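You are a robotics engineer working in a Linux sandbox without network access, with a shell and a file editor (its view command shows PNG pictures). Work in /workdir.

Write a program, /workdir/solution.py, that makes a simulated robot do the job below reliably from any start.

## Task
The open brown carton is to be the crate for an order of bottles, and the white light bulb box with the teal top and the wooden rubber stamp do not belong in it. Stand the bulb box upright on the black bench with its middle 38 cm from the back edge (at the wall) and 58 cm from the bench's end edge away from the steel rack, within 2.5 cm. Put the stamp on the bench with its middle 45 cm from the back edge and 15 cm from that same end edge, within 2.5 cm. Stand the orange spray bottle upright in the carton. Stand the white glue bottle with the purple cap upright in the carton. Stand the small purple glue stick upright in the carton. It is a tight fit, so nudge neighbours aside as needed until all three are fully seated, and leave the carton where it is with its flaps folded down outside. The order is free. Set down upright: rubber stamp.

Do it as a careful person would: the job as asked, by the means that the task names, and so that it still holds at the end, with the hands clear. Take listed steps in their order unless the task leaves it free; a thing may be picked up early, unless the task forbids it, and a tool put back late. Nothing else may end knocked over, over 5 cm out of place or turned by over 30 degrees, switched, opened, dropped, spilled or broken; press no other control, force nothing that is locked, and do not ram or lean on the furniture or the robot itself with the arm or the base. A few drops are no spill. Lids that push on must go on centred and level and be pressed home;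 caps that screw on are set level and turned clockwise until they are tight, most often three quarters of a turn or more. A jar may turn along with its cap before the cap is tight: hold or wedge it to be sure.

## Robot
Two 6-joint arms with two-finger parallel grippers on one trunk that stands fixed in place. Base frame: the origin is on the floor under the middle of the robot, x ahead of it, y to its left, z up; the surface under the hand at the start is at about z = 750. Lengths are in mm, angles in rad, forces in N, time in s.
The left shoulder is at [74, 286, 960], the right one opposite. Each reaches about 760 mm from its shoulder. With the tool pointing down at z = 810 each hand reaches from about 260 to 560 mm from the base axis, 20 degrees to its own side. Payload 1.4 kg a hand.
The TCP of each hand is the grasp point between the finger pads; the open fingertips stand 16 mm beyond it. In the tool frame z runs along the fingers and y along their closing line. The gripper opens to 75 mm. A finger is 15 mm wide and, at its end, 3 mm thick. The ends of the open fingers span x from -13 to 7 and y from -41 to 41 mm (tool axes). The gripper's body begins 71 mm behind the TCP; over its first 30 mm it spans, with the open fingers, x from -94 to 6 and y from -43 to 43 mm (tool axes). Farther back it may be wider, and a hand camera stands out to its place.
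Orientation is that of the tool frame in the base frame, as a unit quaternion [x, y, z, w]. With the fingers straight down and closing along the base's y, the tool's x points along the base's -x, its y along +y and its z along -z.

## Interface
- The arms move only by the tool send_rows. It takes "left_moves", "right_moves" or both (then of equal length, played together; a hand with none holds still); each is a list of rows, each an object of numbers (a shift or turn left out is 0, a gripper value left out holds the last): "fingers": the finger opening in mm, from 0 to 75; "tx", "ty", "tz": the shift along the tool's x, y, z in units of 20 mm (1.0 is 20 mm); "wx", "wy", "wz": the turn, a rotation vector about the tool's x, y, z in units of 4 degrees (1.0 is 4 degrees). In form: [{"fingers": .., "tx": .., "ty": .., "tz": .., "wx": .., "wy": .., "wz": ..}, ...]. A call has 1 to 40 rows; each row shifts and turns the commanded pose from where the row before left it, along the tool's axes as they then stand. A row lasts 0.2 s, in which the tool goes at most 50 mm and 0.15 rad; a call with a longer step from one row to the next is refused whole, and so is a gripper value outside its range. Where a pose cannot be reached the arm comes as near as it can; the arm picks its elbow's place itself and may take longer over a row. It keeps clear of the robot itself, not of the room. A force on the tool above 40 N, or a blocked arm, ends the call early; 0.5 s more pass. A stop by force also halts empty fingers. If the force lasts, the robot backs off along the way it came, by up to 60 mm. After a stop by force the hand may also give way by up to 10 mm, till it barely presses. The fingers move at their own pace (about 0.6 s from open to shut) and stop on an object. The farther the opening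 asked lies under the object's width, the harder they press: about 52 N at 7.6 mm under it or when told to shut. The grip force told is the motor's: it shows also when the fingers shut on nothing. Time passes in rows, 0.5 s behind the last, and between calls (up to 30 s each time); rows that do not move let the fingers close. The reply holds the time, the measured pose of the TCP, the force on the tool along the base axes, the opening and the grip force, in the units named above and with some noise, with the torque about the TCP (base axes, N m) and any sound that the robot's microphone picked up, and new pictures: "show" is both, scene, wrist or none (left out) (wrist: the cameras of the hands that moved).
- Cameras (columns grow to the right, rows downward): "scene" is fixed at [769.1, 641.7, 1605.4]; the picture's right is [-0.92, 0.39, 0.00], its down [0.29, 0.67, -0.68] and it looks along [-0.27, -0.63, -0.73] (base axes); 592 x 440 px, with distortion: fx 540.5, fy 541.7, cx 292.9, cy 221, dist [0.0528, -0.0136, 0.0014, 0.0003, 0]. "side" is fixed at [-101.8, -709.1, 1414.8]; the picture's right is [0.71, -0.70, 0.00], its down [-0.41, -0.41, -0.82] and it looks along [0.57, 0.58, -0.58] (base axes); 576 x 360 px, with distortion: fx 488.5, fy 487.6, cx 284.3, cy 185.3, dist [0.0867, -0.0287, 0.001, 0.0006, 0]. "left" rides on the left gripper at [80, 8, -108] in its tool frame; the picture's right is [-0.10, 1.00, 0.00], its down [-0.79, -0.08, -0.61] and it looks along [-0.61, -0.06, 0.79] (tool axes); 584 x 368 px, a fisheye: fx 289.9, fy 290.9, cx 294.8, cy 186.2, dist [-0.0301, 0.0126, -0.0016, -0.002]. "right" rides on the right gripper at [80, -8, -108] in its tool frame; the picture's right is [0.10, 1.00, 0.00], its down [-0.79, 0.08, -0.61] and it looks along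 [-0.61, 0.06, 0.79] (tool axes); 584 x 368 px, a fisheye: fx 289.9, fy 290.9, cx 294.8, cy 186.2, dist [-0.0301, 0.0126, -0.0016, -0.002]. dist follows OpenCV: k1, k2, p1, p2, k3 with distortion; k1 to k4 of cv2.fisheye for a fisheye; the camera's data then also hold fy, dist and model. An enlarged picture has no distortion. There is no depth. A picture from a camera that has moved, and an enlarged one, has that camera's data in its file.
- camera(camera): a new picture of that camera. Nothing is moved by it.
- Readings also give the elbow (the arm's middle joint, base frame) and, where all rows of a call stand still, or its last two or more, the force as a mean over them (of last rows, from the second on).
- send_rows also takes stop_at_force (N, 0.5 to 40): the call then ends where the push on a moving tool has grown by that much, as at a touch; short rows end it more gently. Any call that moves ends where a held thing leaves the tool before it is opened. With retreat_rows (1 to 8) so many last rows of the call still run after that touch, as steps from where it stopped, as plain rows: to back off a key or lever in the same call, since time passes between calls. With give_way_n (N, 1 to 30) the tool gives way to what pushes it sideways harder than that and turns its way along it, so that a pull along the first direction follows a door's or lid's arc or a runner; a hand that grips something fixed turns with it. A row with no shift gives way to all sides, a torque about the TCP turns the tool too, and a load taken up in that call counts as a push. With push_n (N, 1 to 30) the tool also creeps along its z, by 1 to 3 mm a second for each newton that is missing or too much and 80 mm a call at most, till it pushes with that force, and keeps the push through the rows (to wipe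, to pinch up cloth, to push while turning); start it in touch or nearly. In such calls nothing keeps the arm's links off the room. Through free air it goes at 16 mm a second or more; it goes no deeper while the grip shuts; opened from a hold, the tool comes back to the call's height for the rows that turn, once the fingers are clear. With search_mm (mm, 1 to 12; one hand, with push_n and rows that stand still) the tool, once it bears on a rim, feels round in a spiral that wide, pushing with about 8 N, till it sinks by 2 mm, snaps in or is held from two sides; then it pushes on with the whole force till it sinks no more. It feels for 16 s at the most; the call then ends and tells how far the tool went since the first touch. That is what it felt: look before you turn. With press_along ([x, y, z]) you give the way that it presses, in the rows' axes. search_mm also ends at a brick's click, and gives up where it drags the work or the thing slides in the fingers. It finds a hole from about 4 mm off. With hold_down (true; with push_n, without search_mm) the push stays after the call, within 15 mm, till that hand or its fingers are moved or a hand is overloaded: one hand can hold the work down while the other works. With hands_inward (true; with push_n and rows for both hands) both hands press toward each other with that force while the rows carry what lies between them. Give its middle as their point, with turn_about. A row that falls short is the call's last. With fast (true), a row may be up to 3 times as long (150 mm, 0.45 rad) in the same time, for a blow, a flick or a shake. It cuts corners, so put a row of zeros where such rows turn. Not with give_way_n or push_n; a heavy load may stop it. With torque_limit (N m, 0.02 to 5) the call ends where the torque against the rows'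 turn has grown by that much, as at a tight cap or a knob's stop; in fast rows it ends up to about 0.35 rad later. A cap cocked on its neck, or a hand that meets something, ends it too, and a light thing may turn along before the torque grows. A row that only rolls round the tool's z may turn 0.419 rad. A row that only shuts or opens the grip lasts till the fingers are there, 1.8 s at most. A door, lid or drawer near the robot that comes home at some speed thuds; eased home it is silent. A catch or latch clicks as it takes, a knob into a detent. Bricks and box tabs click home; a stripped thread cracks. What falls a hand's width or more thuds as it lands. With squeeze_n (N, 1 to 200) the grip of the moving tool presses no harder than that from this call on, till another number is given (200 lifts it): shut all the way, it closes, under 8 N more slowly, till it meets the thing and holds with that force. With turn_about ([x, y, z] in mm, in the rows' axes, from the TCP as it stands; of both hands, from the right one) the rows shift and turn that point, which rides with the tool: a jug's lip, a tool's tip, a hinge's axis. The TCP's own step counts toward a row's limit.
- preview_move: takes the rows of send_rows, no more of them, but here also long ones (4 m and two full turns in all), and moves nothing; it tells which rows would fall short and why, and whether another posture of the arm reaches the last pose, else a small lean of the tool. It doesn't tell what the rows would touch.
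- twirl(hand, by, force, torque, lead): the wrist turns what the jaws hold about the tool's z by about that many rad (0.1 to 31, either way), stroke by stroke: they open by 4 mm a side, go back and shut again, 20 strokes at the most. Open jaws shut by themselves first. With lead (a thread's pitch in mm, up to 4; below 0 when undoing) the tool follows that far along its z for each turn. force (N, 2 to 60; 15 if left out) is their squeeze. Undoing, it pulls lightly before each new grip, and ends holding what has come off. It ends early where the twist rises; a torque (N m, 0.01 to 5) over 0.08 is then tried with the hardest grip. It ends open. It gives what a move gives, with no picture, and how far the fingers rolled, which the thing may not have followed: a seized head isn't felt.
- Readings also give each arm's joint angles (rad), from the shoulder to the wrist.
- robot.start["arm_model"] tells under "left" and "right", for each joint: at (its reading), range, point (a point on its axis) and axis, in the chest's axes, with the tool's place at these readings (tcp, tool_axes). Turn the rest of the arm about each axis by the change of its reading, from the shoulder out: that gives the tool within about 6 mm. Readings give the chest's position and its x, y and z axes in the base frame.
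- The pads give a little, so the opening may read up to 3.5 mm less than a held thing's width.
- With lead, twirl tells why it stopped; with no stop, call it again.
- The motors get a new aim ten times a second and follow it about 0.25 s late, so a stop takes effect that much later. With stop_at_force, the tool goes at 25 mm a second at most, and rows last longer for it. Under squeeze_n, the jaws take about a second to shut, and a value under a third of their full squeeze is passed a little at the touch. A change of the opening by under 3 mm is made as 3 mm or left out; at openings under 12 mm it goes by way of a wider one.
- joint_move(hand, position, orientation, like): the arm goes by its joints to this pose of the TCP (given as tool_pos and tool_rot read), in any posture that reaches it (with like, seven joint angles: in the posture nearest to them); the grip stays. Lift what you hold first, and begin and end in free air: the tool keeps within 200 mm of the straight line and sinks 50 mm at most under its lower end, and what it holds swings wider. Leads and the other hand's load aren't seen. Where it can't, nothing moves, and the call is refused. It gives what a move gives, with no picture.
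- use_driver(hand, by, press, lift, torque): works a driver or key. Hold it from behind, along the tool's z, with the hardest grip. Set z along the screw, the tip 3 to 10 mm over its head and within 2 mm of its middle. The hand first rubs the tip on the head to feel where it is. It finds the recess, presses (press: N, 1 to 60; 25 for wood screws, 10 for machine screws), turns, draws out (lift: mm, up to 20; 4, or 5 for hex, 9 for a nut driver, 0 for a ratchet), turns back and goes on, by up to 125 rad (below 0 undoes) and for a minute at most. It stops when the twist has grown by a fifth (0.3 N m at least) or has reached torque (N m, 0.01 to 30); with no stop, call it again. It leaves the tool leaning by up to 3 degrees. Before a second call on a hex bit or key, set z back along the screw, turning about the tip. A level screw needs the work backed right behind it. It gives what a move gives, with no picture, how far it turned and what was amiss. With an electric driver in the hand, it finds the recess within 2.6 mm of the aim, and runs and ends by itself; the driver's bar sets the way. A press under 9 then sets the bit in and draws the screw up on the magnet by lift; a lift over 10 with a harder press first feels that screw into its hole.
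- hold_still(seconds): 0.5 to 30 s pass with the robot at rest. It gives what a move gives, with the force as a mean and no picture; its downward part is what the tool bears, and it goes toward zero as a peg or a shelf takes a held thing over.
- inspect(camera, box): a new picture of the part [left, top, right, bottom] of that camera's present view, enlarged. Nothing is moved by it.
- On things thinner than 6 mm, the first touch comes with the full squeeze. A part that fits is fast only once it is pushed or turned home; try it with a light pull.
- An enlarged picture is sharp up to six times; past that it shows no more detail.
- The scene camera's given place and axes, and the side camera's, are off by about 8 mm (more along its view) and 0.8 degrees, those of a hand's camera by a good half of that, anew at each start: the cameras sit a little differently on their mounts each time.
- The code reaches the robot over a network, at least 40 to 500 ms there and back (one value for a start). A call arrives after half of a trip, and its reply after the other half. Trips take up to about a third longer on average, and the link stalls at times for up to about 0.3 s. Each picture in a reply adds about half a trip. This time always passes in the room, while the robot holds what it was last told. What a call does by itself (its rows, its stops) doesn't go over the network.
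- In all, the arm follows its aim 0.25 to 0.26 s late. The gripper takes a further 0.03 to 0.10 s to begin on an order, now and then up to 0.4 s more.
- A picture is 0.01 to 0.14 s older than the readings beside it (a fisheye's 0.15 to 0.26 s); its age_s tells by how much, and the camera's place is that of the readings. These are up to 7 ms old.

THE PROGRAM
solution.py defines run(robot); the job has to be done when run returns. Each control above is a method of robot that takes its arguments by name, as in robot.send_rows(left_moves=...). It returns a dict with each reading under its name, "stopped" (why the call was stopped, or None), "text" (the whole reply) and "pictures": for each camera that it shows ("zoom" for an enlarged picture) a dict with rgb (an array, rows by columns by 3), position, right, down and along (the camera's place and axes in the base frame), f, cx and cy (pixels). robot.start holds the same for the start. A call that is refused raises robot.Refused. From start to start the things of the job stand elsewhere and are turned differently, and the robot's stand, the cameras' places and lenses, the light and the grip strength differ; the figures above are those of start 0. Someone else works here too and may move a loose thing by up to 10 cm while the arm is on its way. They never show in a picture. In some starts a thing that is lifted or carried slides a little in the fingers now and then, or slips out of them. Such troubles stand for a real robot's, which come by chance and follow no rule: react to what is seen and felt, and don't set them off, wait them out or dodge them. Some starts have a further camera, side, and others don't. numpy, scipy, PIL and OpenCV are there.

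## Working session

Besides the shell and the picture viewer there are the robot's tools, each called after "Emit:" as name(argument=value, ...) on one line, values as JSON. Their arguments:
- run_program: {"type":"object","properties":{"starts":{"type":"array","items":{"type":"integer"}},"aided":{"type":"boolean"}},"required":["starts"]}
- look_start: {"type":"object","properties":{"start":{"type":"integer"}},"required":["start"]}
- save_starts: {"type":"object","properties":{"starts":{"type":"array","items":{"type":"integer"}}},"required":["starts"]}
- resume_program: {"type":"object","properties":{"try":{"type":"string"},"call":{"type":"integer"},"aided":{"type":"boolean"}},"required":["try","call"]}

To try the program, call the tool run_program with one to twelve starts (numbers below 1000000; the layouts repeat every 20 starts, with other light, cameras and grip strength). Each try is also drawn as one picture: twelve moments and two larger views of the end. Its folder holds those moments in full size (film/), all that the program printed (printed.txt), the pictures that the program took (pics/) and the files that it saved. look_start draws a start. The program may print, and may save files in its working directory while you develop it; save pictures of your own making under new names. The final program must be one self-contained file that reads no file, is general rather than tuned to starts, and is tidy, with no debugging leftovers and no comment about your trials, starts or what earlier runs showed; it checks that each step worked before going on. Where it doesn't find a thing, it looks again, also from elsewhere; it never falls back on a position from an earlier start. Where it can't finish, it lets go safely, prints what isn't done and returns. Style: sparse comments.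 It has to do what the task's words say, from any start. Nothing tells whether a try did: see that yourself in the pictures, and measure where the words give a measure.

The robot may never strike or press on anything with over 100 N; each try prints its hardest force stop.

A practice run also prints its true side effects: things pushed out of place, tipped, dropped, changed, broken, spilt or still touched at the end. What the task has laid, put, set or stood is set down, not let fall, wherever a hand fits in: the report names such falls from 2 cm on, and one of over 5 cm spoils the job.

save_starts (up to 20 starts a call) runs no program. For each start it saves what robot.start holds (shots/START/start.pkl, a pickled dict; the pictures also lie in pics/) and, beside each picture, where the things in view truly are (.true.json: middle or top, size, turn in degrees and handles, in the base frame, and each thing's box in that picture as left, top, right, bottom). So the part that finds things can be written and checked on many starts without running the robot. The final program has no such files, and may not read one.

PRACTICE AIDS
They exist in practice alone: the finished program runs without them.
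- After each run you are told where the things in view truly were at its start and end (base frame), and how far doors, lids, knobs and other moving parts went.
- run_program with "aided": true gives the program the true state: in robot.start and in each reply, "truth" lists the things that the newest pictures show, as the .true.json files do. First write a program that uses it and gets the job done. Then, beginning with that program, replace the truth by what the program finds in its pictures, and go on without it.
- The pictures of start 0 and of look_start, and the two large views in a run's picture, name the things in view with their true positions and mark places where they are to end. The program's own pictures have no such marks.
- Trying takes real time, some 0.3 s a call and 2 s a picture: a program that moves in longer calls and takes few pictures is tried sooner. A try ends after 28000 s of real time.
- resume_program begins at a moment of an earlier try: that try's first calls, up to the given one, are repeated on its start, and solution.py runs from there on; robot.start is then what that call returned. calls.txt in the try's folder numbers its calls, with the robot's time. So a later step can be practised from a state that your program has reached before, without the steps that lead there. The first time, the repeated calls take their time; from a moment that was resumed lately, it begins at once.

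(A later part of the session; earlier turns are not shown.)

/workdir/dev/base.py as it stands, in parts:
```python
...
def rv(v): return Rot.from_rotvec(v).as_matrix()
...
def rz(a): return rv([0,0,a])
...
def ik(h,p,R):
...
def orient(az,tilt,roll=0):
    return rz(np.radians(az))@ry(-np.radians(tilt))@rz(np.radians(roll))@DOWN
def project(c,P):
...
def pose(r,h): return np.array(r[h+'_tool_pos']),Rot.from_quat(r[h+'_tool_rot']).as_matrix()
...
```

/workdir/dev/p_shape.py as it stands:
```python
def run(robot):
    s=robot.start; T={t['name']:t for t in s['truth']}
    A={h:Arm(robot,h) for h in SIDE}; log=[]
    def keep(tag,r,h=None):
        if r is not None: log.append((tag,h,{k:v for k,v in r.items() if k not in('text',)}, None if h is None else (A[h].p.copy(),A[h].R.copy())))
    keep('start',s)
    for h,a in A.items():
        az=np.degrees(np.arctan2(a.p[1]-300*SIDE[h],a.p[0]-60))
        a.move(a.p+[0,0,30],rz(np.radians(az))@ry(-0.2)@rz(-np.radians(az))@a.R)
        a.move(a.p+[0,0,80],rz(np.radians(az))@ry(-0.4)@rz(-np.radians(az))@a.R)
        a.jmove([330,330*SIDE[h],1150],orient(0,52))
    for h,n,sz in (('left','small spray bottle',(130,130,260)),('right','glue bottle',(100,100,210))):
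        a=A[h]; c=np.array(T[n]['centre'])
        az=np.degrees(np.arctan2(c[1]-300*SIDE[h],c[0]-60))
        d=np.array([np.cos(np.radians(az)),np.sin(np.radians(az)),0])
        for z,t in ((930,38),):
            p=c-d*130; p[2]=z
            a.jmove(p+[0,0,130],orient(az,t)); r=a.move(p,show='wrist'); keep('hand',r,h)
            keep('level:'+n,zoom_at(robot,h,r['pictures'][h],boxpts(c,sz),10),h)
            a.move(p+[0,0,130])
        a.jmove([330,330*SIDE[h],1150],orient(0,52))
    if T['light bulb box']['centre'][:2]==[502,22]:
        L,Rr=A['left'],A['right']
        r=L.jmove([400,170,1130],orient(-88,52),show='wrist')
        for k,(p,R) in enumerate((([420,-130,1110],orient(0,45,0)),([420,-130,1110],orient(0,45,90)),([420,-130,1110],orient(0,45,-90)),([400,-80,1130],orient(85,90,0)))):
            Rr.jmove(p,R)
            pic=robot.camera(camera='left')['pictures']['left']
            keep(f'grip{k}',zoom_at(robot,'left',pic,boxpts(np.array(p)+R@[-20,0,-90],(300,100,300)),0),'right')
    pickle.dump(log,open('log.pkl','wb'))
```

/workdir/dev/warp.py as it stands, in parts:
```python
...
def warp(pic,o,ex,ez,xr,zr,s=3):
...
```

Emit:
run_program(starts=[19,13], aided=true)

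```text
start 19: the program crashed; ended at 24 s after 16 calls; force stops 0; side effects: none; picture: runs/004_start19/film.png
truly, at the start (base frame, mm): light bulb box middle [502.0, 22.0, 808.0], turned -90.0 degrees; black bench top top [810.0, 40.0, 750.0], turned -90.0 degrees; rubber stamp middle [551.0, 71.0, 792.0], turned -90.0 degrees; small spray bottle middle [517.0, 360.0, 862.0], turned -161.0 degrees; glue bottle middle [424.0, -238.0, 837.0], turned -98.0 degrees; glue stick middle [643.0, -154.0, 798.0], turned -168.0 degrees; order carton left flap middle [489.0, 91.0, 846.0], turned to 255.0 degrees (shut 0.0, open 125.0); order carton front flap middle [464.0, -16.0, 843.0], turned to 255.0 degrees (shut 0.0, open 125.0); order carton middle [530.0, 50.0, 810.0], turned -45.0 degrees; order carton back flap middle [596.0, 116.0, 843.0], turned to 255.0 degrees (shut 0.0, open 125.0); order carton right flap middle [571.0, 9.0, 846.0], turned to 255.0 degrees (shut 0.0, open 125.0); small spray bottle trigger middle [546.0, 370.0, 930.0], turned to -0.0 degrees (shut 0.0, open 20.0)
truly, at the end (base frame, mm): light bulb box middle [502.0, 22.0, 808.0], turned -90.0 degrees; black bench top top [810.0, 40.0, 750.0], turned -90.0 degrees; rubber stamp middle [551.0, 71.0, 792.0], turned -90.0 degrees; small spray bottle middle [517.0, 360.0, 862.0], turned -161.0 degrees; order carton top [530.0, 50.0, 754.0], turned -45.0 degrees; glue bottle middle [424.0, -238.0, 837.0], turned -98.0 degrees; glue stick middle [643.0, -154.0, 798.0], turned -168.0 degrees; small spray bottle trigger middle [546.0, 370.0, 930.0], turned to -0.0 degrees (shut 0.0, open 20.0); order carton left flap middle [489.0, 91.0, 846.0], turned to 255.0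 degrees (shut 0.0, open 125.0)
truly, parts that move: order carton left flap turns from 0 (shut) to 125 (open) degrees: 255 at the start, 255 to 255 on the way, 255 at the end; order carton front flap turns from 0 (shut) to 125 (open) degrees: 255 at the start, 255 to 255 on the way, 255 at the end; order carton back flap turns from 0 (shut) to 125 (open) degrees: 255 at the start, 255 to 255 on the way, 255 at the end; order carton right flap turns from 0 (shut) to 125 (open) degrees: 255 at the start, 255 to 255 on the way, 255 at the end; small spray bottle trigger turns from 0 (shut) to 20 (open) degrees: -0 at the start, -0 to -0 on the way, -0 at the end
Traceback (most recent call last):
  File "solution.py", line 110, in run
    r=L.jmove([400,170,1130],orient(-88,52),show='wrist')
  File "solution.py", line 82, in jmove
    assert margin(q1)>0,(p,q1)
           ^^^^^^^^^^^^
AssertionError: ([400, 170, 1130], array([ 0.07745597,  0.35834576,  0.89687483,  1.74383029,  0.67125529,
       -1.38952911]))

start 13: the program ran to its end; ended at 23 s after 16 calls; force stops 0; side effects: none; picture: runs/004_start13/film.png
truly, at the start (base frame, mm): light bulb box middle [452.0, -128.0, 808.0], turned -90.0 degrees; black bench top top [760.0, -110.0, 750.0], turned -90.0 degrees; rubber stamp middle [501.0, -79.0, 792.0], turned -90.0 degrees; small spray bottle middle [462.0, 205.0, 862.0], turned -78.0 degrees; glue bottle middle [412.0, -248.0, 837.0], turned 5.0 degrees; glue stick middle [607.0, -471.0, 798.0], turned 83.0 degrees; order carton front flap middle [414.0, -166.0, 843.0], turned to 255.0 degrees (shut 0.0, open 125.0); order carton left flap middle [439.0, -59.0, 846.0], turned to 255.0 degrees (shut 0.0, open 125.0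); small spray bottle trigger middle [456.0, 235.0, 930.0], turned to -0.0 degrees (shut 0.0, open 20.0); order carton right flap middle [521.0, -141.0, 846.0], turned to 255.0 degrees (shut 0.0, open 125.0); order carton middle [480.0, -100.0, 810.0], turned -45.0 degrees; order carton back flap middle [546.0, -34.0, 843.0], turned to 255.0 degrees (shut 0.0, open 125.0)
truly, at the end (base frame, mm): light bulb box middle [452.0, -128.0, 808.0], turned -90.0 degrees; black bench top top [760.0, -110.0, 750.0], turned -90.0 degrees; rubber stamp middle [501.0, -79.0, 792.0], turned -90.0 degrees; small spray bottle middle [462.0, 205.0, 862.0], turned -78.0 degrees; order carton top [480.0, -100.0, 754.0], turned -45.0 degrees; glue bottle middle [412.0, -248.0, 837.0], turned 5.0 degrees; glue stick middle [607.0, -471.0, 798.0], turned 83.0 degrees; small spray bottle trigger middle [456.0, 235.0, 930.0], turned to -0.0 degrees (shut 0.0, open 20.0); order carton front flap middle [414.0, -166.0, 843.0], turned to 255.0 degrees (shut 0.0, open 125.0); order carton right flap middle [521.0, -141.0, 846.0], turned to 255.0 degrees (shut 0.0, open 125.0); order carton left flap middle [439.0, -59.0, 846.0], turned to 255.0 degrees (shut 0.0, open 125.0); order carton middle [480.0, -100.0, 810.0], turned -45.0 degrees
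truly, parts that move: order carton front flap turns from 0 (shut) to 125 (open) degrees: 255 at the start, 255 to 255 on the way, 255 at the end; order carton left flap turns from 0 (shut) to 125 (open) degrees: 255 at the start, 255 to 255 on the way, 255 at the end; small spray bottle trigger turns from 0 (shut) to 20 (open) degrees: -0 at the start, -0 to -0 on the way, -0 at the end; order carton right flap turns from 0 (shut) to 125 (open) degrees: 255 at the start, 255 to 255 on the way, 255 at the end; order carton back flap turns from 0 (shut) to 125 (open) degrees: 255 at the start, 255 to 255 on the way, 255 at the end
STOP None ["right hand out of reach, approached as far as the arm can: row 5 (row 5: the arm would meet the robot's body; short by 3.0 mm and 0.0 rad)"]
```

```bash
cd /workdir; sed -i "s/r=L.jmove(\[400,170,1130\],orient(-88,52),show='wrist')/r=L.jmove([480,150,1090],orient(-75,68),show='wrist')/; s/\[420,-130,1110\]/[540,-130,1110]/g; s/\[400,-80,1130\],orient(85,90,0)/[520,-80,1130],orient(85,90,0)/" dev/p_shape.py; cat dev/base.py dev/p_shape.py > solution.py; cd dev; python3 -c "
from base import *
print(ik('left',np.array([480,150,1090]),orient(-75,68)))
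for p,R in (([540,-130,1110],orient(0,45,0)),([540,-130,1110],orient(0,45,90)),([540,-130,1110],orient(0,45,-90)),([520,-80,1130],orient(85,90,0))): print(ik('right',np.array(p),R))"
```

```text
[ 0.04415996  0.27297106  1.38598658  0.8420097   0.48618049 -0.87024815]
[0.40778259 0.57432224 0.68789534 1.13670243 1.85502866 0.29646603]
[ 0.53340081  0.4531342   1.00860098  0.96896432  1.93856993 -1.17525905]
[0.33460143 0.26687622 1.27633779 0.84149296 1.80514419 1.81185858]
[ 1.21358241e-01  4.05697687e-01  1.51877999e+00 -3.53681352e-01
  2.08624704e-01 -1.04883924e-15]
```

Emit:
run_program(starts=[19], aided=true)

```text
start 19: the program ran to its end; ended at 45 s after 29 calls; force stops 0; side effects: none; picture: runs/005_start19/film.png
truly, at the start (base frame, mm): light bulb box middle [502.0, 22.0, 808.0], turned -90.0 degrees; black bench top top [810.0, 40.0, 750.0], turned -90.0 degrees; rubber stamp middle [551.0, 71.0, 792.0], turned -90.0 degrees; small spray bottle middle [517.0, 360.0, 862.0], turned -161.0 degrees; glue bottle middle [424.0, -238.0, 837.0], turned -98.0 degrees; glue stick middle [643.0, -154.0, 798.0], turned -168.0 degrees; order carton left flap middle [489.0, 91.0, 846.0], turned to 255.0 degrees (shut 0.0, open 125.0); order carton front flap middle [464.0, -16.0, 843.0], turned to 255.0 degrees (shut 0.0, open 125.0); order carton middle [530.0, 50.0, 810.0], turned -45.0 degrees; order carton back flap middle [596.0, 116.0, 843.0], turned to 255.0 degrees (shut 0.0, open 125.0); order carton right flap middle [571.0, 9.0, 846.0], turned to 255.0 degrees (shut 0.0, open 125.0); small spray bottle trigger middle [546.0, 370.0, 930.0], turned to -0.0 degrees (shut 0.0, open 20.0)
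truly, at the end (base frame, mm): light bulb box middle [502.0, 22.0, 808.0], turned -90.0 degrees; black bench top top [810.0, 40.0, 750.0], turned -90.0 degrees; rubber stamp middle [551.0, 71.0, 792.0], turned -90.0 degrees; small spray bottle middle [517.0, 360.0, 862.0], turned -161.0 degrees; glue bottle middle [424.0, -238.0, 837.0], turned -98.0 degrees; glue stick middle [643.0, -154.0, 798.0], turned -168.0 degrees; order carton left flap middle [489.0, 91.0, 846.0], turned to 255.0 degrees (shut 0.0, open 125.0); order carton back flap middle [596.0, 116.0, 843.0], turned to 255.0 degrees (shut 0.0, open 125.0); small spray bottle trigger middle [546.0, 370.0, 930.0], turned to -0.0 degrees (shut 0.0, open 20.0); order carton front flap middle [464.0, -16.0, 843.0], turned to 255.0 degrees (shut 0.0, open 125.0); order carton right flap middle [571.0, 9.0, 846.0], turned to 255.0 degrees (shut 0.0, open 125.0); order carton middle [530.0, 50.0, 810.0], turned -45.0 degrees
truly, parts that move: order carton left flap turns from 0 (shut) to 125 (open) degrees: 255 at the start, 255 to 255 on the way, 255 at the end; order carton front flap turns from 0 (shut) to 125 (open) degrees: 255 at the start, 255 to 255 on the way, 255 at the end; order carton back flap turns from 0 (shut) to 125 (open) degrees: 255 at the start, 255 to 255 on the way, 255 at the end; order carton right flap turns from 0 (shut) to 125 (open) degrees: 255 at the start, 255 to 255 on the way, 255 at the end; small spray bottle trigger turns from 0 (shut) to 20 (open) degrees: -0 at the start, -0 to -0 on the way, -0 at the end
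```

```bash
cd /workdir/dev; cat > w2.py <<'E'
from warp import *
ims=[]
for run in ('004_start13','005_start19'):
    L=pickle.load(open(f'../runs/{run}/log.pkl','rb'))
    T={t['name']:t for t in L[0][2]['truth']}
    for n,w in (('small spray bottle',75),('glue bottle',55)):
        pic=[l[2]['pictures']['zoom'] for l in L if l[0]=='level:'+n][0]
        c=np.array(T[n]['centre']);c[2]=750;a=np.radians(T[n]['yaw'])
        d=c-pic['position'];az=np.arctan2(d[1],d[0])
        rel=(np.degrees(a-az))%180
        print(run,n,rel,pic['position'],np.linalg.norm(d[:2]))
        ex=np.array([np.cos(a),np.sin(a),0]) if 45<rel<135 else np.array([-np.sin(a),np.cos(a),0])
        ims.append(warp(pic,c,ex,np.array([0,0,1.]),(-w,w),(-30,260),3.6))
H=min(i.shape[0] for i in ims)
cv2.imwrite('t.png',np.hstack([i[:H] for i in ims])[...,::-1])
E
python3 w2.py
```

```text
004_start13 small spray bottle 117.07757590850247 [213.3 272.  967.9] 257.5668651049665
004_start13 glue bottle 174.79169058299982 [ 156.  -294.1  971.9] 260.1176849043525
005_start19 small spray bottle 13.116749727805455 [260.8 333.6 969.4] 257.5565957221829
005_start19 glue bottle 70.58165968684183 [ 170.  -289.3  969.6] 259.1287131909546
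```

View /workdir/dev/t.png

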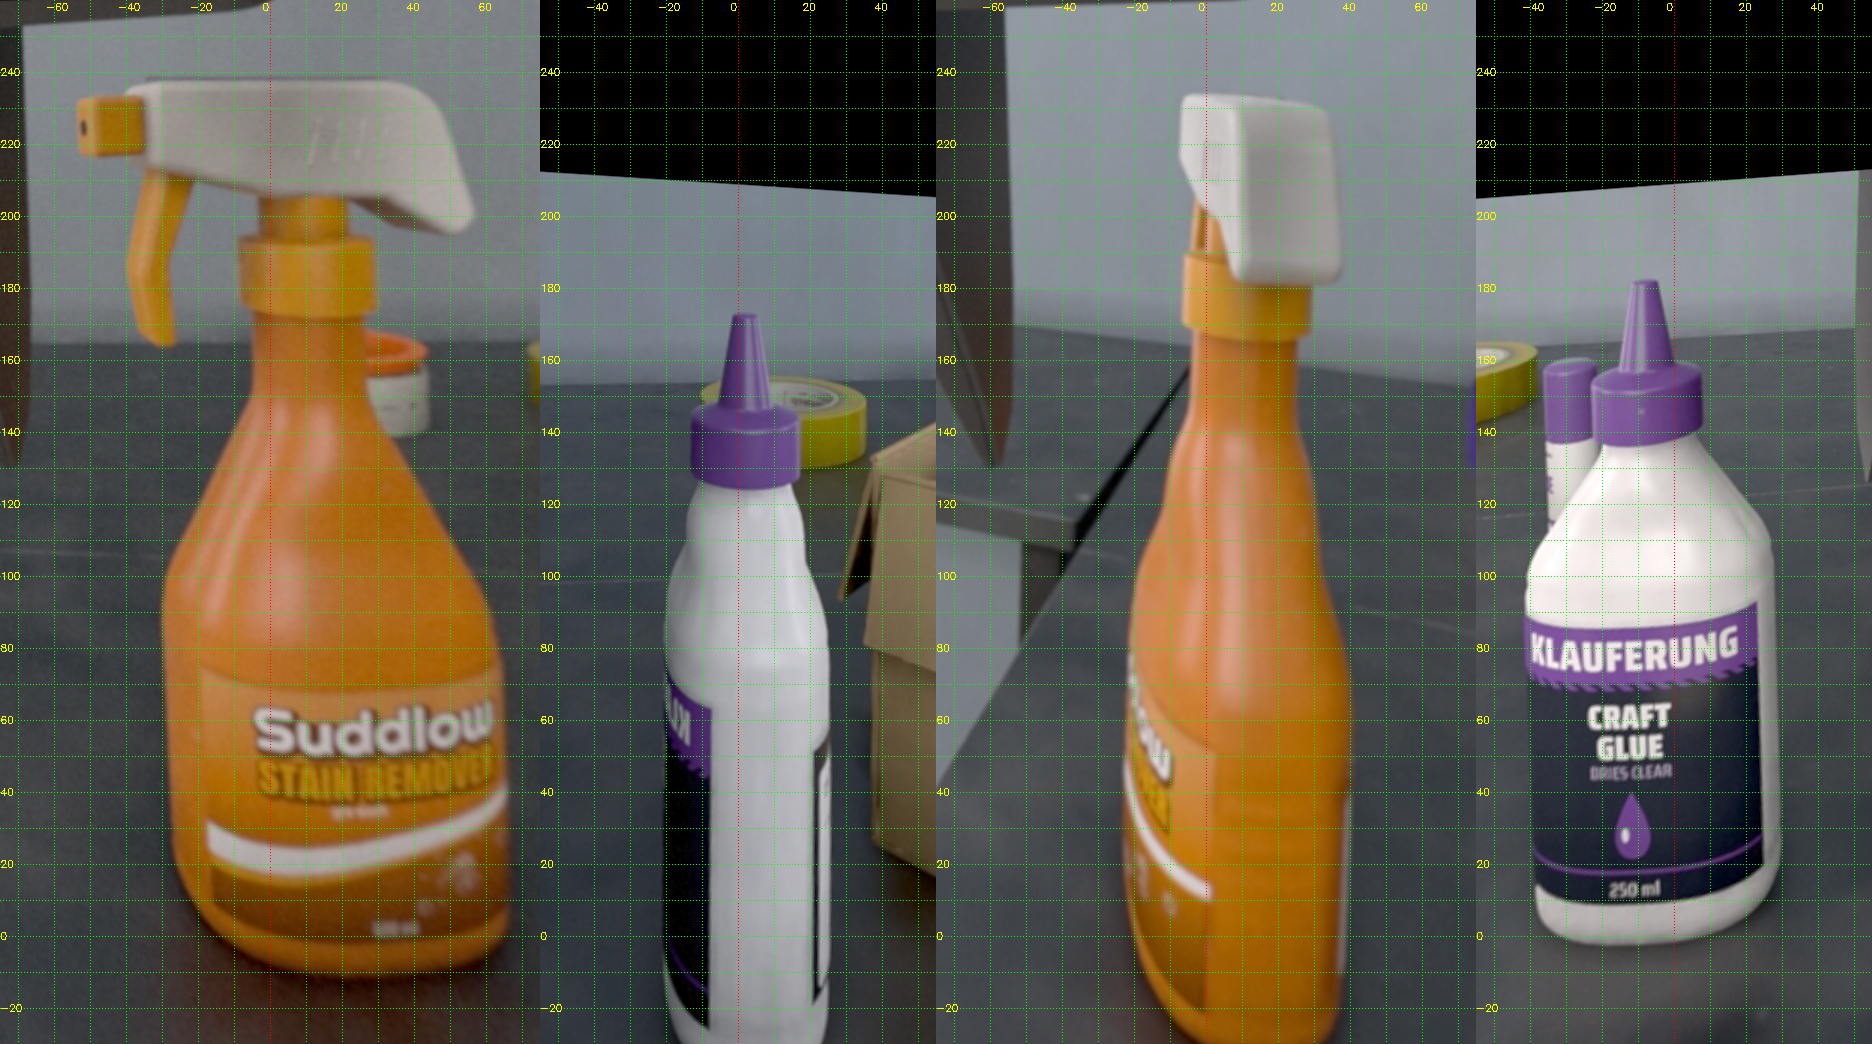

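```bash
cd /workdir/dev; cat > w3.py <<'E'
from warp import *
L=pickle.load(open('../runs/005_start19/log.pkl','rb'))
ims=[]
for l in L:
    if not l[0].startswith('grip'): continue
    pic=l[2]['pictures']['zoom']; p,R=pose(l[2],'right')
    d=R.T@(p-pic['position']); print(l[0],d)
    k=int(l[0][4])
    if k==0: ims.append(warp(pic,p,R[:,0],-R[:,2],(-130,110),(-40,200),2.6))
    elif k<3: ims.append(warp(pic,p,R[:,1],-R[:,2],(-120,120),(-40,200),2.6))
    else: ims.append(warp(pic,p-70*R[:,2],R[:,1],R[:,0],(-120,120),(-130,110),2.6))
cv2.imwrite('t.png',np.vstack([np.hstack(ims[:2]),np.hstack(ims[2:])])[...,::-1])
E
python3 w3.py
```

```text
Traceback (most recent call last):
  File "/workdir/dev/w3.py", line 6, in <module>
    pic=l[2]['pictures']['zoom']; p,R=pose(l[2],'right')
                                      ~~~~^^^^^^^^^^^^^^
  File "/workdir/dev/base.py", line 46, in pose
    def pose(r,h): return np.array(r[h+'_tool_pos']),Rot.from_quat(r[h+'_tool_rot']).as_matrix()
                                   ~^^^^^^^^^^^^^^^
KeyError: 'right_tool_pos'
```

View /workdir/dev/t.png

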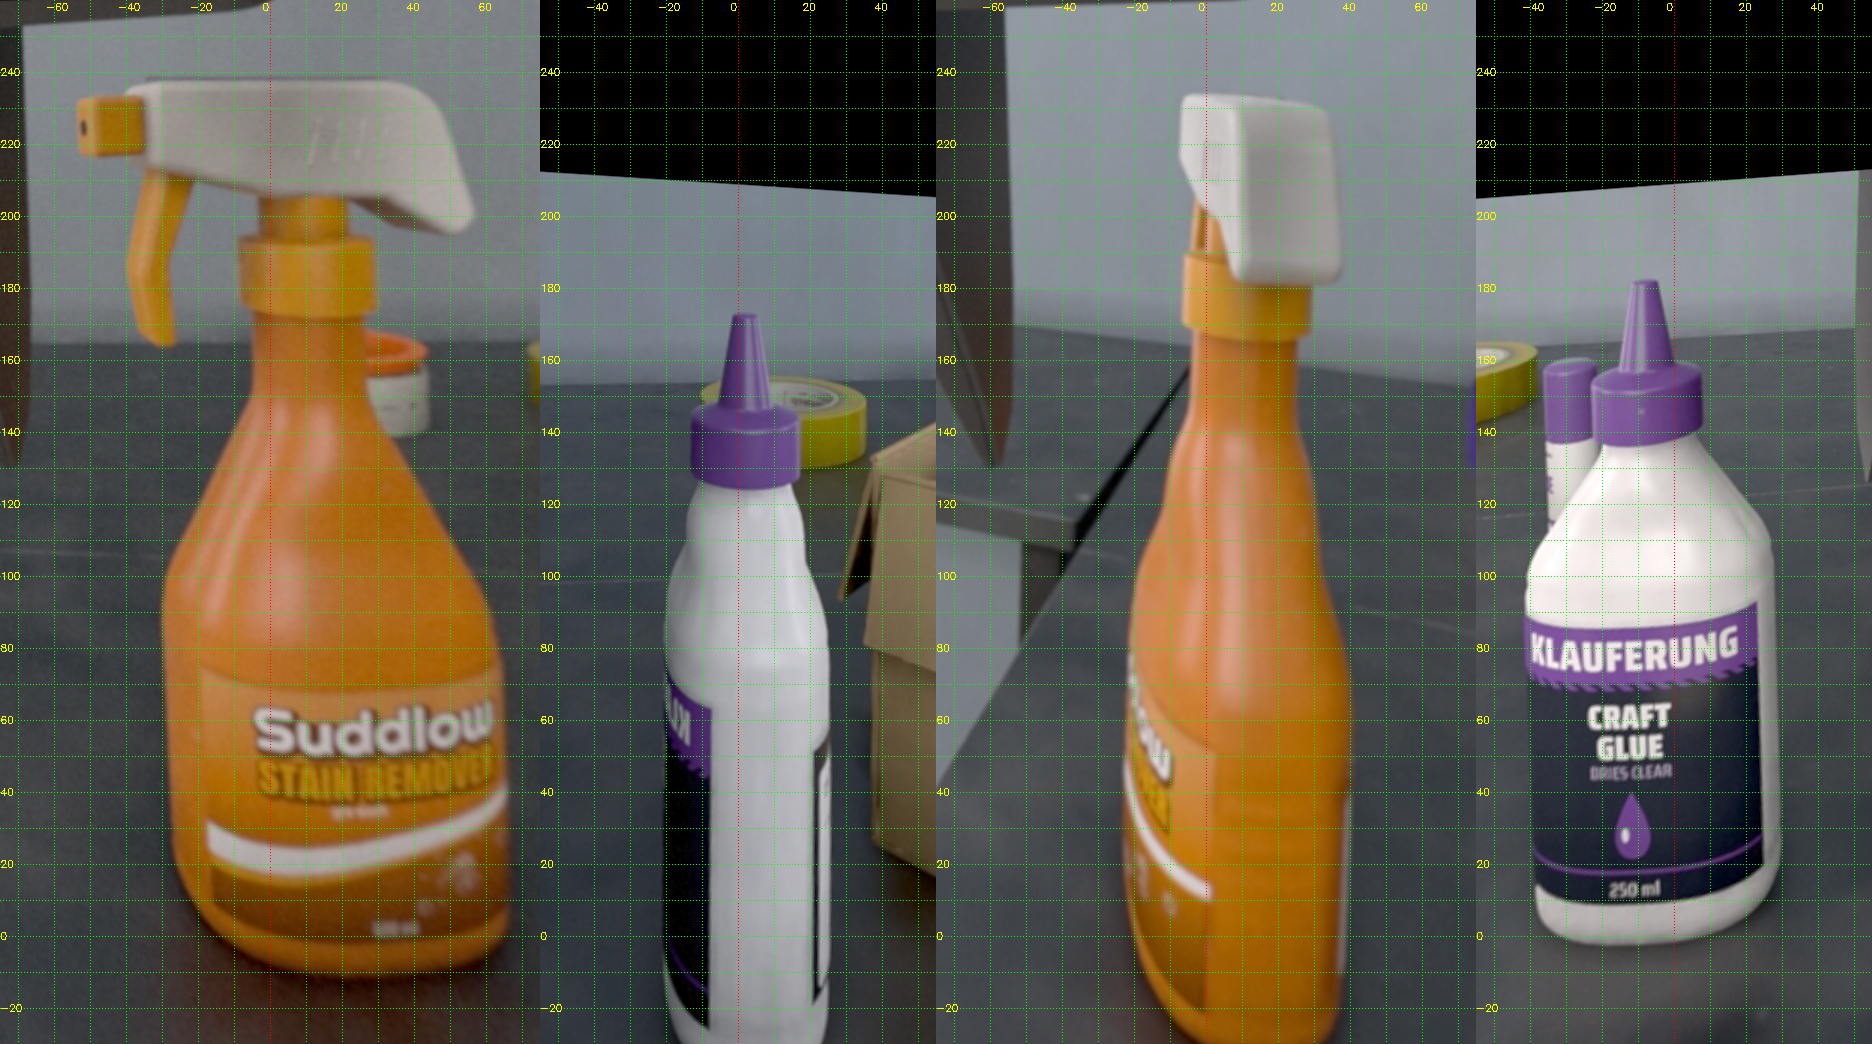

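```bash
cd /workdir/dev; sed -i "s/p,R=pose(l\[2\],'right')/p,R=l[3]/" w3.py; python3 w3.py && echo ok
```

```text
grip0 [ -99.8434775  -408.5          24.74873734]
grip1 [408.3        -99.70205615  24.74873734]
grip2 [-408.2          99.48992411   24.67802666]
grip3 [ -72.5         -98.75247201 -350.82816203]
ok
```

View /workdir/dev/t.png

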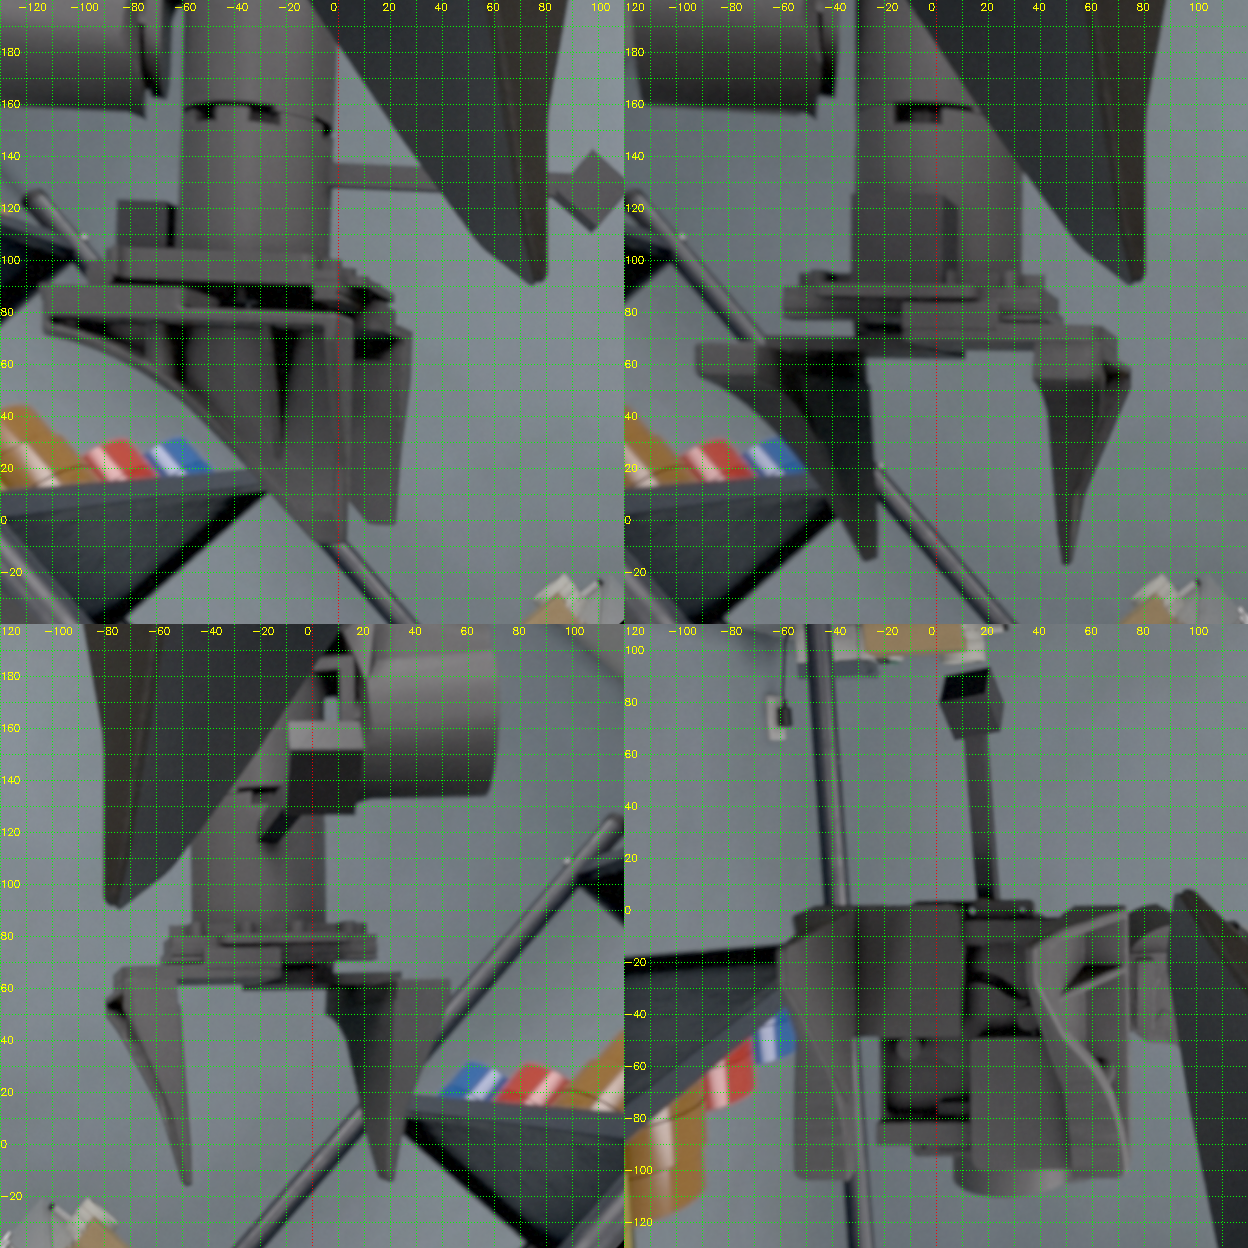

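```bash
cd /workdir/dev; cat > vis0.py <<'E'
from base import *
from scipy.spatial import ConvexHull
from scipy.ndimage import map_coordinates
CARD,ORANGE,WHITE,PURPLE,TEAL,WOOD,DARK,NONE=range(8)
class Part:
    def __init__(s,colour,v):
        v=np.array(v,float); h=ConvexHull(v)
        s.colour=colour; s.v=v[h.vertices]; s.planes=np.unique(h.equations.round(4),axis=0)
        s.c=(s.v.min(0)+s.v.max(0))/2; s.r=np.linalg.norm(s.v-s.c,axis=1).max()
def block(x,y,z): return [(a,b,c) for a in x for b in y for c in z]
def ring(z,a,b=None,x=0,e=2,n=24):
    t=np.arange(n)*2*np.pi/n; c,s=np.cos(t),np.sin(t); k=(abs(c)**e+abs(s)**e)**(-1/e)
    return np.stack([x+a*c*k,(b or a)*s*k,np.full(n,z)],1)
def loft(*rings): return np.vstack([ring(*r) for r in rings])
def slab(xz,w): return [(x,y,z) for x,z in xz for y in(-w,w)]
def carton():
    P=[Part(CARD,block((-87.5,87.5),(-52.5,52.5),(0,3)))]
    for s in(-1,1):
        P+=[Part(CARD,block((-87.5,87.5),(49.5*s,52.5*s),(0,120))),Part(CARD,block((84.5*s,87.5*s),(-52.5,52.5),(0,118)))]
        P+=[Part(CARD,[(x,s*y,z) for x in(-86,86) for y,z in((51,121),(53.5,121.5),(64,70.5),(66.5,71))])]
        P+=[Part(CARD,[(s*x,y,z) for y in(-50,50) for x,z in((86,118),(88.5,118.5),(99,67.5),(101.5,68))])]
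    return P
SH=dict(carton=carton(),
 box=[Part(WHITE,block((-30,30),(-30,30),(0,109))),Part(TEAL,block((-28.5,28.5),(-28.5,28.5),(108,109.3)))],
 spray=[Part(ORANGE,loft((0,39,22,0,2.6),(7,44,26,0,2.6),(88,44,26,0,2.6),(100,42,24,0,2.4),(143,15,15))),Part(ORANGE,loft((140,14.5),(166,14.5))),Part(ORANGE,loft((165,17.5),(185,17.5))),Part(ORANGE,loft((185,11),(198,11))),
   Part(WHITE,slab(((-43,203),(-43,223),(-40,225),(24,225),(32,219),(36,208),(20,195),(-10,195)),12)),Part(WHITE,slab(((20,195),(36,208),(42,190),(38,186)),12)),
   Part(ORANGE,block((-56,-43),(-7.5,7.5),(205,220))),Part(ORANGE,slab(((-40,202),(-30,200),(-38,177),(-45,175)),5)),Part(ORANGE,slab(((-38,177),(-45,175),(-42,156),(-37,156)),5))],
 glue=[Part(WHITE,loft((0,30,18,0,3),(5,33,21,0,3),(100,33,21,0,3),(110,30,19,0,2.5),(133,13,13))),Part(PURPLE,loft((133,15),(150,15))),Part(PURPLE,loft((150,7.5),(175,3.5)))],
 stick=[Part(WHITE,loft((0,12),(58,12))),Part(PURPLE,loft((58,12.4),(94,12.4),(97,9.5)))],
 stamp=[Part(WOOD,block((-31,31),(-16,16),(4,24))),Part(WOOD,loft((24,8),(50,7))),Part(WOOD,loft((48,8),(54,14),(62,16),(70,14),(76,8),(78,3)))])
def fingers(w):
    P=[]
    for s in(-1,1):
        P.append(Part(DARK,[(x,s*(w/2+y),z) for x,y,z in((0,0,16),(7,0,16),(0,3,16),(7,3,16),(7,0,-55),(7,30,-52),(-65,0,-55),(-60,20,-55))]))
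        P.append(Part(DARK,block((-100,7),(s*w/2,s*(w/2+28)),(-55,-70))))
    P.append(Part(DARK,block((-94,6),(-43,43),(-60,-100))))
    return P
def unproject(c,uv):
    x=(uv[:,0]-c['cx'])/c['f']; y=(uv[:,1]-c['cy'])/c.get('fy',c['f']); m=c.get('model')
    if m=='fisheye':
        td=np.hypot(x,y)+1e-9; t=td.copy(); k=c['dist']
        for _ in range(4): t=td/(1+k[0]*t**2+k[1]*t**4+k[2]*t**6+k[3]*t**8)
        return np.stack([x/td*np.sin(t),y/td*np.sin(t),np.cos(t)],1)
    if m=='radial':
        k1,k2,p1,p2,k3=c['dist']; x0,y0=x,y
        for _ in range(4):
            r2=x*x+y*y; g=1+k1*r2+k2*r2**2+k3*r2**3
            x,y=(x0-2*p1*x*y-p2*(r2+2*x*x))/g,(y0-p1*(r2+2*y*y)-2*p2*x*y)/g
    d=np.stack([x,y,np.ones_like(x)],1); return d/np.linalg.norm(d,axis=1)[:,None]
def proj(c,X): return project({**c,'position':np.zeros(3),'right':[1,0,0],'down':[0,1,0],'along':[0,0,1]},X)
def cast(bodies,d):
    """bodies: (parts,R,p) in the camera frame"""
    depth=np.full(len(d),np.inf); col=np.full(len(d),NONE); who=np.full(len(d),-1)
    for b,(parts,R,p) in enumerate(bodies):
        o=-R.T@p; dl=d@R
        for q in parts:
            v=q.c-o; t=dl@v; i=np.nonzero((v@v-t*t<q.r**2)&(t>-q.r))[0]
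            if not len(i): continue
            den=dl[i]@q.planes[:,:3].T; t=-(q.planes[:,:3]@o+q.planes[:,3])/np.where(abs(den)<1e-9,1e-9,den)
            t0=np.where(den<0,t,-np.inf).max(1); t1=np.where(den>=0,t,np.inf).min(1)
            k=(t0<t1)&(t0>0)&(t0<depth[i]); i=i[k]; depth[i]=t0[k]; col[i]=q.colour; who[i]=b
    return depth,col,who
def contours(c,bodies,step=5,skip=()):
    H,W=c['rgb'].shape[:2]; out=[]
    for b,(parts,R,p) in enumerate(bodies):
        if b in skip: continue
        for q in parts:
            V=q.v@R.T+p; z=R@q.c+p; z=z/np.linalg.norm(z)
            if z[2]<0.2 or (V@z).min()<10: continue
            x=np.cross([0,1,0],z); x/=np.linalg.norm(x); y=np.cross(z,x)
            i=cv2.convexHull((1000*np.stack([V@x,V@y],1)/(V@z)[:,None]).astype(np.float32),returnPoints=False)[:,0]
            i=np.append(i,i[0]); U=V[i]/np.linalg.norm(V[i],axis=1)[:,None]
            L=np.concatenate([[0],np.cumsum(np.linalg.norm(np.diff(U,axis=0),axis=1)*c['f'])])
            s=np.arange(step/2,L[-1],step); k=np.searchsorted(L,s)-1; t=((s-L[k])/(L[k+1]-L[k]))[:,None]
            E=q.v[i[k+1]]-q.v[i[k]]; P=q.v[i[k]]+t*E; X=P@R.T+p
            uv=proj(c,X); T=proj(c,X+0.01*E@R.T)-uv; n=np.stack([T[:,1],-T[:,0]],1)/np.linalg.norm(T,axis=1)[:,None]
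            out.append(np.hstack([P,uv,n,np.linalg.norm(X,axis=1)[:,None],np.tile([b,q.colour],(len(s),1))])[X[:,2]>5])
    if not out: return np.zeros((0,11))
    C=np.vstack(out); C=C[(C[:,3]>3)&(C[:,3]<W-4)&(C[:,4]>3)&(C[:,4]<H-4)]
    di,ci,wi=cast(bodies,unproject(c,C[:,3:5]-1.2*C[:,5:7])); do,co,wo=cast(bodies,unproject(c,C[:,3:5]+1.2*C[:,5:7]))
    ok=(wi==C[:,8])&(ci==C[:,9])&(co!=ci)&((do>C[:,7]-6)|(wo==wi)&(ci!=WHITE))&(di>C[:,7]-40)
    return np.hstack([C,co[:,None]])[ok]
def balance(rgb):
    f=cv2.GaussianBlur(rgb,(0,0),1.5).astype(np.float32)[::3,::3].reshape(-1,3); f=f[(f.mean(1)>25)&(f.max(1)<245)]
    l=np.log(f+2); l-=l.mean(1,keepdims=True); m=np.zeros(3)
    for r in(0.25,0.15,0.08,0.05,0.05):
        k=np.linalg.norm(l-m,axis=1)<r
        if k.sum()>20: m=l[k].mean(0)
    return np.exp(-m)
def sig(x): return 1/(1+np.exp(-np.clip(x,-30,30)))
def likes(c):
    l=np.log(np.maximum(c,0)+6); u=l[...,0]-l[...,1]; v=l[...,1]-l[...,2]; b=c.mean(-1); sat=np.hypot(u,v)
    warm=sig((u-0.08)/0.03)*sig((v-0.15)/0.05)
    return np.stack([warm*sig((1.0-v)/0.15)*sig((0.55-u)/0.06), sig((u-0.22)/0.04)*sig((v-0.7)/0.15), sig((0.28-sat)/0.05)*sig((b-60)/12),
       sig((u-0.12)/0.05)*sig((-v-0.3)/0.07), sig((-u-0.25)/0.05), sig((u-0.25)/0.05)*sig((v-0.15)/0.05), sig((0.2-sat)/0.04)*sig((90-b)/12)],-1)
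def search(img,C,L):
    s=np.arange(-L-2,L+2.1,0.5); P=C[:,None,3:5]+s[None,:,None]*C[:,None,5:7]
    T=C[:,None,[6,5]]*[1,-1]
    c=sum(cv2.remap(img,*(P+k*T).astype(np.float32).transpose(2,0,1),cv2.INTER_LINEAR,borderMode=cv2.BORDER_REPLICATE) for k in(-1,0,1))/3
    lk=np.take_along_axis(likes(c),C[:,9].astype(int)[:,None,None],2)[...,0]
    g=np.linalg.norm(c[:,6:-2]-c[:,2:-6],axis=2); s=s[4:-4]
    grey=np.isin(C[:,9],(WHITE,DARK))[:,None]
    db=(c[:,2:-6]-c[:,6:-2]).mean(2)*np.where(C[:,9]==DARK,-1,1)[:,None]
    e=lk[:,:-8]*np.where(grey,np.maximum(1-lk[:,8:],sig((db-12)/4)),1-lk[:,8:])*g/(g+25)
    k=(e*np.exp(-0.5*(s/(0.8*L))**2)).argmax(1); i=np.arange(len(C))
    j=np.clip(k[:,None]+np.arange(-2,3),1,len(s)-2); k2=j[i,g[i[:,None],j].argmax(1)]
    a,b,d=g[i,k2-1],g[i,k2],g[i,k2+1]
    return s[k2]+0.5*np.clip(0.5*(a-d)/np.minimum(a-2*b+d,-1e-6),-1,1),e[i,k]
def campose(c): 
    R=np.array([c['right'],c['down'],c['along']]).T; u,_,v=np.linalg.svd(R); return u@v,np.array(c['position'])
def truth_bodies(T):
    B={}
    for n,k in(('order carton','carton'),('light bulb box','box'),('small spray bottle','spray'),('glue bottle','glue'),('glue stick','stick'),('rubber stamp','stamp')):
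        if n not in T: continue
        t=T[n]; c=np.array(t.get('centre',t.get('top')),float); a=np.radians(t['yaw']+(90 if k=='carton' else 0))
        c[2]=753.3 if k in('box','stamp') else 750
        B[k]=(rz(a),c)
    return B
def incam(B,R,p,extra=()): return [(SH[k],R.T@Rb,R.T@(pb-p)) for k,(Rb,pb) in B.items()]+list(extra)
def draw(c,C,off=None,w=None,s=2):
    im=cv2.resize((255*(c['rgb']/255.)**0.7).astype(np.uint8),None,fx=s,fy=s,interpolation=cv2.INTER_CUBIC)
    for i,q in enumerate(C):
        a=((q[3:5]+.5)*s-.5).round().astype(int); cv2.circle(im,tuple(map(int,a)),1,(0,255,0) if w is None or w[i]>0.2 else (255,0,0),-1)
    return im
def fitcam(c,B,extra=(),sp=20,sr=0.08,Ls=(30,20,12,8,5,4,3),use=None,init=None):
    R0,p0=campose(c); R,p=init or (R0,p0); img=c['rgb'].astype(np.float32)*balance(c['rgb']).astype(np.float32)
    names=list(B); skip=[i for i,k in enumerate(names) if use and k not in use]+list(range(len(B),len(B)+len(extra)))
    for L in Ls:
        bodies=incam(B,R,p,extra); C=contours(c,bodies,4,skip)
        if len(C)<5: return R,p,C,None,None,None
        off,e=search(img,C,L); tgt=C[:,3:5]+off[:,None]*C[:,5:7]; n=C[:,5:7]
        Xw=np.array([B[names[int(q[8])]][0]@q[:3]+B[names[int(q[8])]][1] for q in C])
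        for it in range(5):
            f=lambda d:((proj(c,(Xw-p-d[:3])@(rv(d[3:])@R))-tgt)*n).sum(1)
            r=f(np.zeros(6)); J=np.stack([(f(np.eye(6)[k]*h)-r)/h for k,h in enumerate([.01]*3+[1e-5]*3)],1)
            sc=max(0.7,L/(3+it)); w=np.clip(e/0.4,0,1)**2/(1+(r/sc)**2)**2
            W0=np.diag([1/sp**2]*3+[1/sr**2]*3); x=np.r_[p-p0,Rot.from_matrix(R@R0.T).as_rotvec()]
            Hh=J.T@(J*w[:,None])/sc**2/4+W0
            d=-np.linalg.solve(Hh,J.T@(w*r)/sc**2/4+W0@x); p=p+d[:3]; R=rv(d[3:])@R
    return R,p,C,r,w,np.linalg.inv(Hh)
def handextra(c,r,h):
    R,p=campose(c); pt,Rt=pose(r,h)
    return [(fingers(r[h+'_grip_width']),R.T@Rt,R.T@(pt-p))]
E
cat > t1.py <<'E'
from vis0 import *
np.set_printoptions(precision=1,suppress=True,linewidth=150)
import sys
L=pickle.load(open('../runs/003_start9/log.pkl','rb'))
T={t['name']:t for t in L[0][2]['truth']}; B=truth_bodies(T); ims=[]
for tag,h,r,cmd in L:
    if tag=='hand':
        c=r['pictures'][h]; ex=handextra(c,r,h)
        R,p,C,res,w,cov=fitcam(c,B,ex)
        R0,p0=campose(c)
        print(h,p-p0,np.degrees(Rot.from_matrix(R@R0.T).as_rotvec()),len(C),(w>0.2).mean().round(2),np.sqrt(np.diag(cov))[:3])
        ims.append(draw(c,contours(c,incam(B,R,p,ex),4),s=1.6))
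cv2.imwrite('t.png',np.vstack([np.hstack(ims[i:i+2]) for i in (3,9)])[...,::-1])
E
time python3 t1.py
```

```text
left [-2.6  5.2  5.2] [-0.5  3.8  0.8] 382 0.57 [1.8 1.7 1.8]
left [-4.   9.4 -2.6] [-0.7  3.   1.9] 384 0.71 [0.7 1.1 1.2]
left [-2.1  7.  -1.3] [0.6 2.8 1. ] 367 0.63 [1.3 1.3 1. ]
left [0.3 3.6 5.5] [0.6 3.5 1. ] 400 0.67 [1.4 1.7 1.4]
left [2.9 2.9 0.5] [1.1 3.2 1.2] 332 0.63 [1.8 2.1 1.9]
left [-1.9 10.  -0.8] [-1.   3.4  0.8] 427 0.47 [1.5 0.7 0.8]
left [3.5 2.6 7.6] [0.5 3.6 1.8] 489 0.57 [1.  1.4 0.8]
left [-5.4  7.1 -6.3] [-1.2  3.4  1.1] 399 0.51 [0.5 0.9 0.8]
left [-4.3  8.2  2.5] [-0.8  3.6  1.8] 363 0.69 [0.5 0.8 1. ]
right [ 2.  -3.3  5. ] [-1.1  3.4 -1. ] 471 0.42 [0.7 0.7 0.8]
right [ 1.9 -1.2  5.1] [-2.4  1.2 -0.8] 336 0.57 [1.4 1.6 1.5]
right [ 2.  -1.2  4.9] [-2.3  1.5 -0.4] 449 0.53 [0.8 1.2 0.8]
right [-0.8 -7.1  0.2] [-1.   2.3 -0.2] 336 0.56 [1.6 1.  1.1]
right [ 6.  -9.5 -0.6] [-1.   3.5 -0.4] 363 0.45 [2.4 1.5 2.3]
right [ 4.8 -2.4  2.8] [-1.9  1.9 -0.8] 502 0.56 [0.8 1.1 0.7]
right [ 3.4 -4.8  2.7] [-2.4  0.6 -0.9] 360 0.54 [1.2 1.5 1.6]
right [ 2.  -2.6  3.8] [-2.2  1.2 -0.3] 548 0.45 [0.8 1.1 0.6]
right [-2.5  2.4 -2.2] [-2.1  3.1 -1.1] 397 0.49 [1.6 1.1 1.7]
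real	0m3.334s
user	0m3.292s
sys	0m0.160s
```

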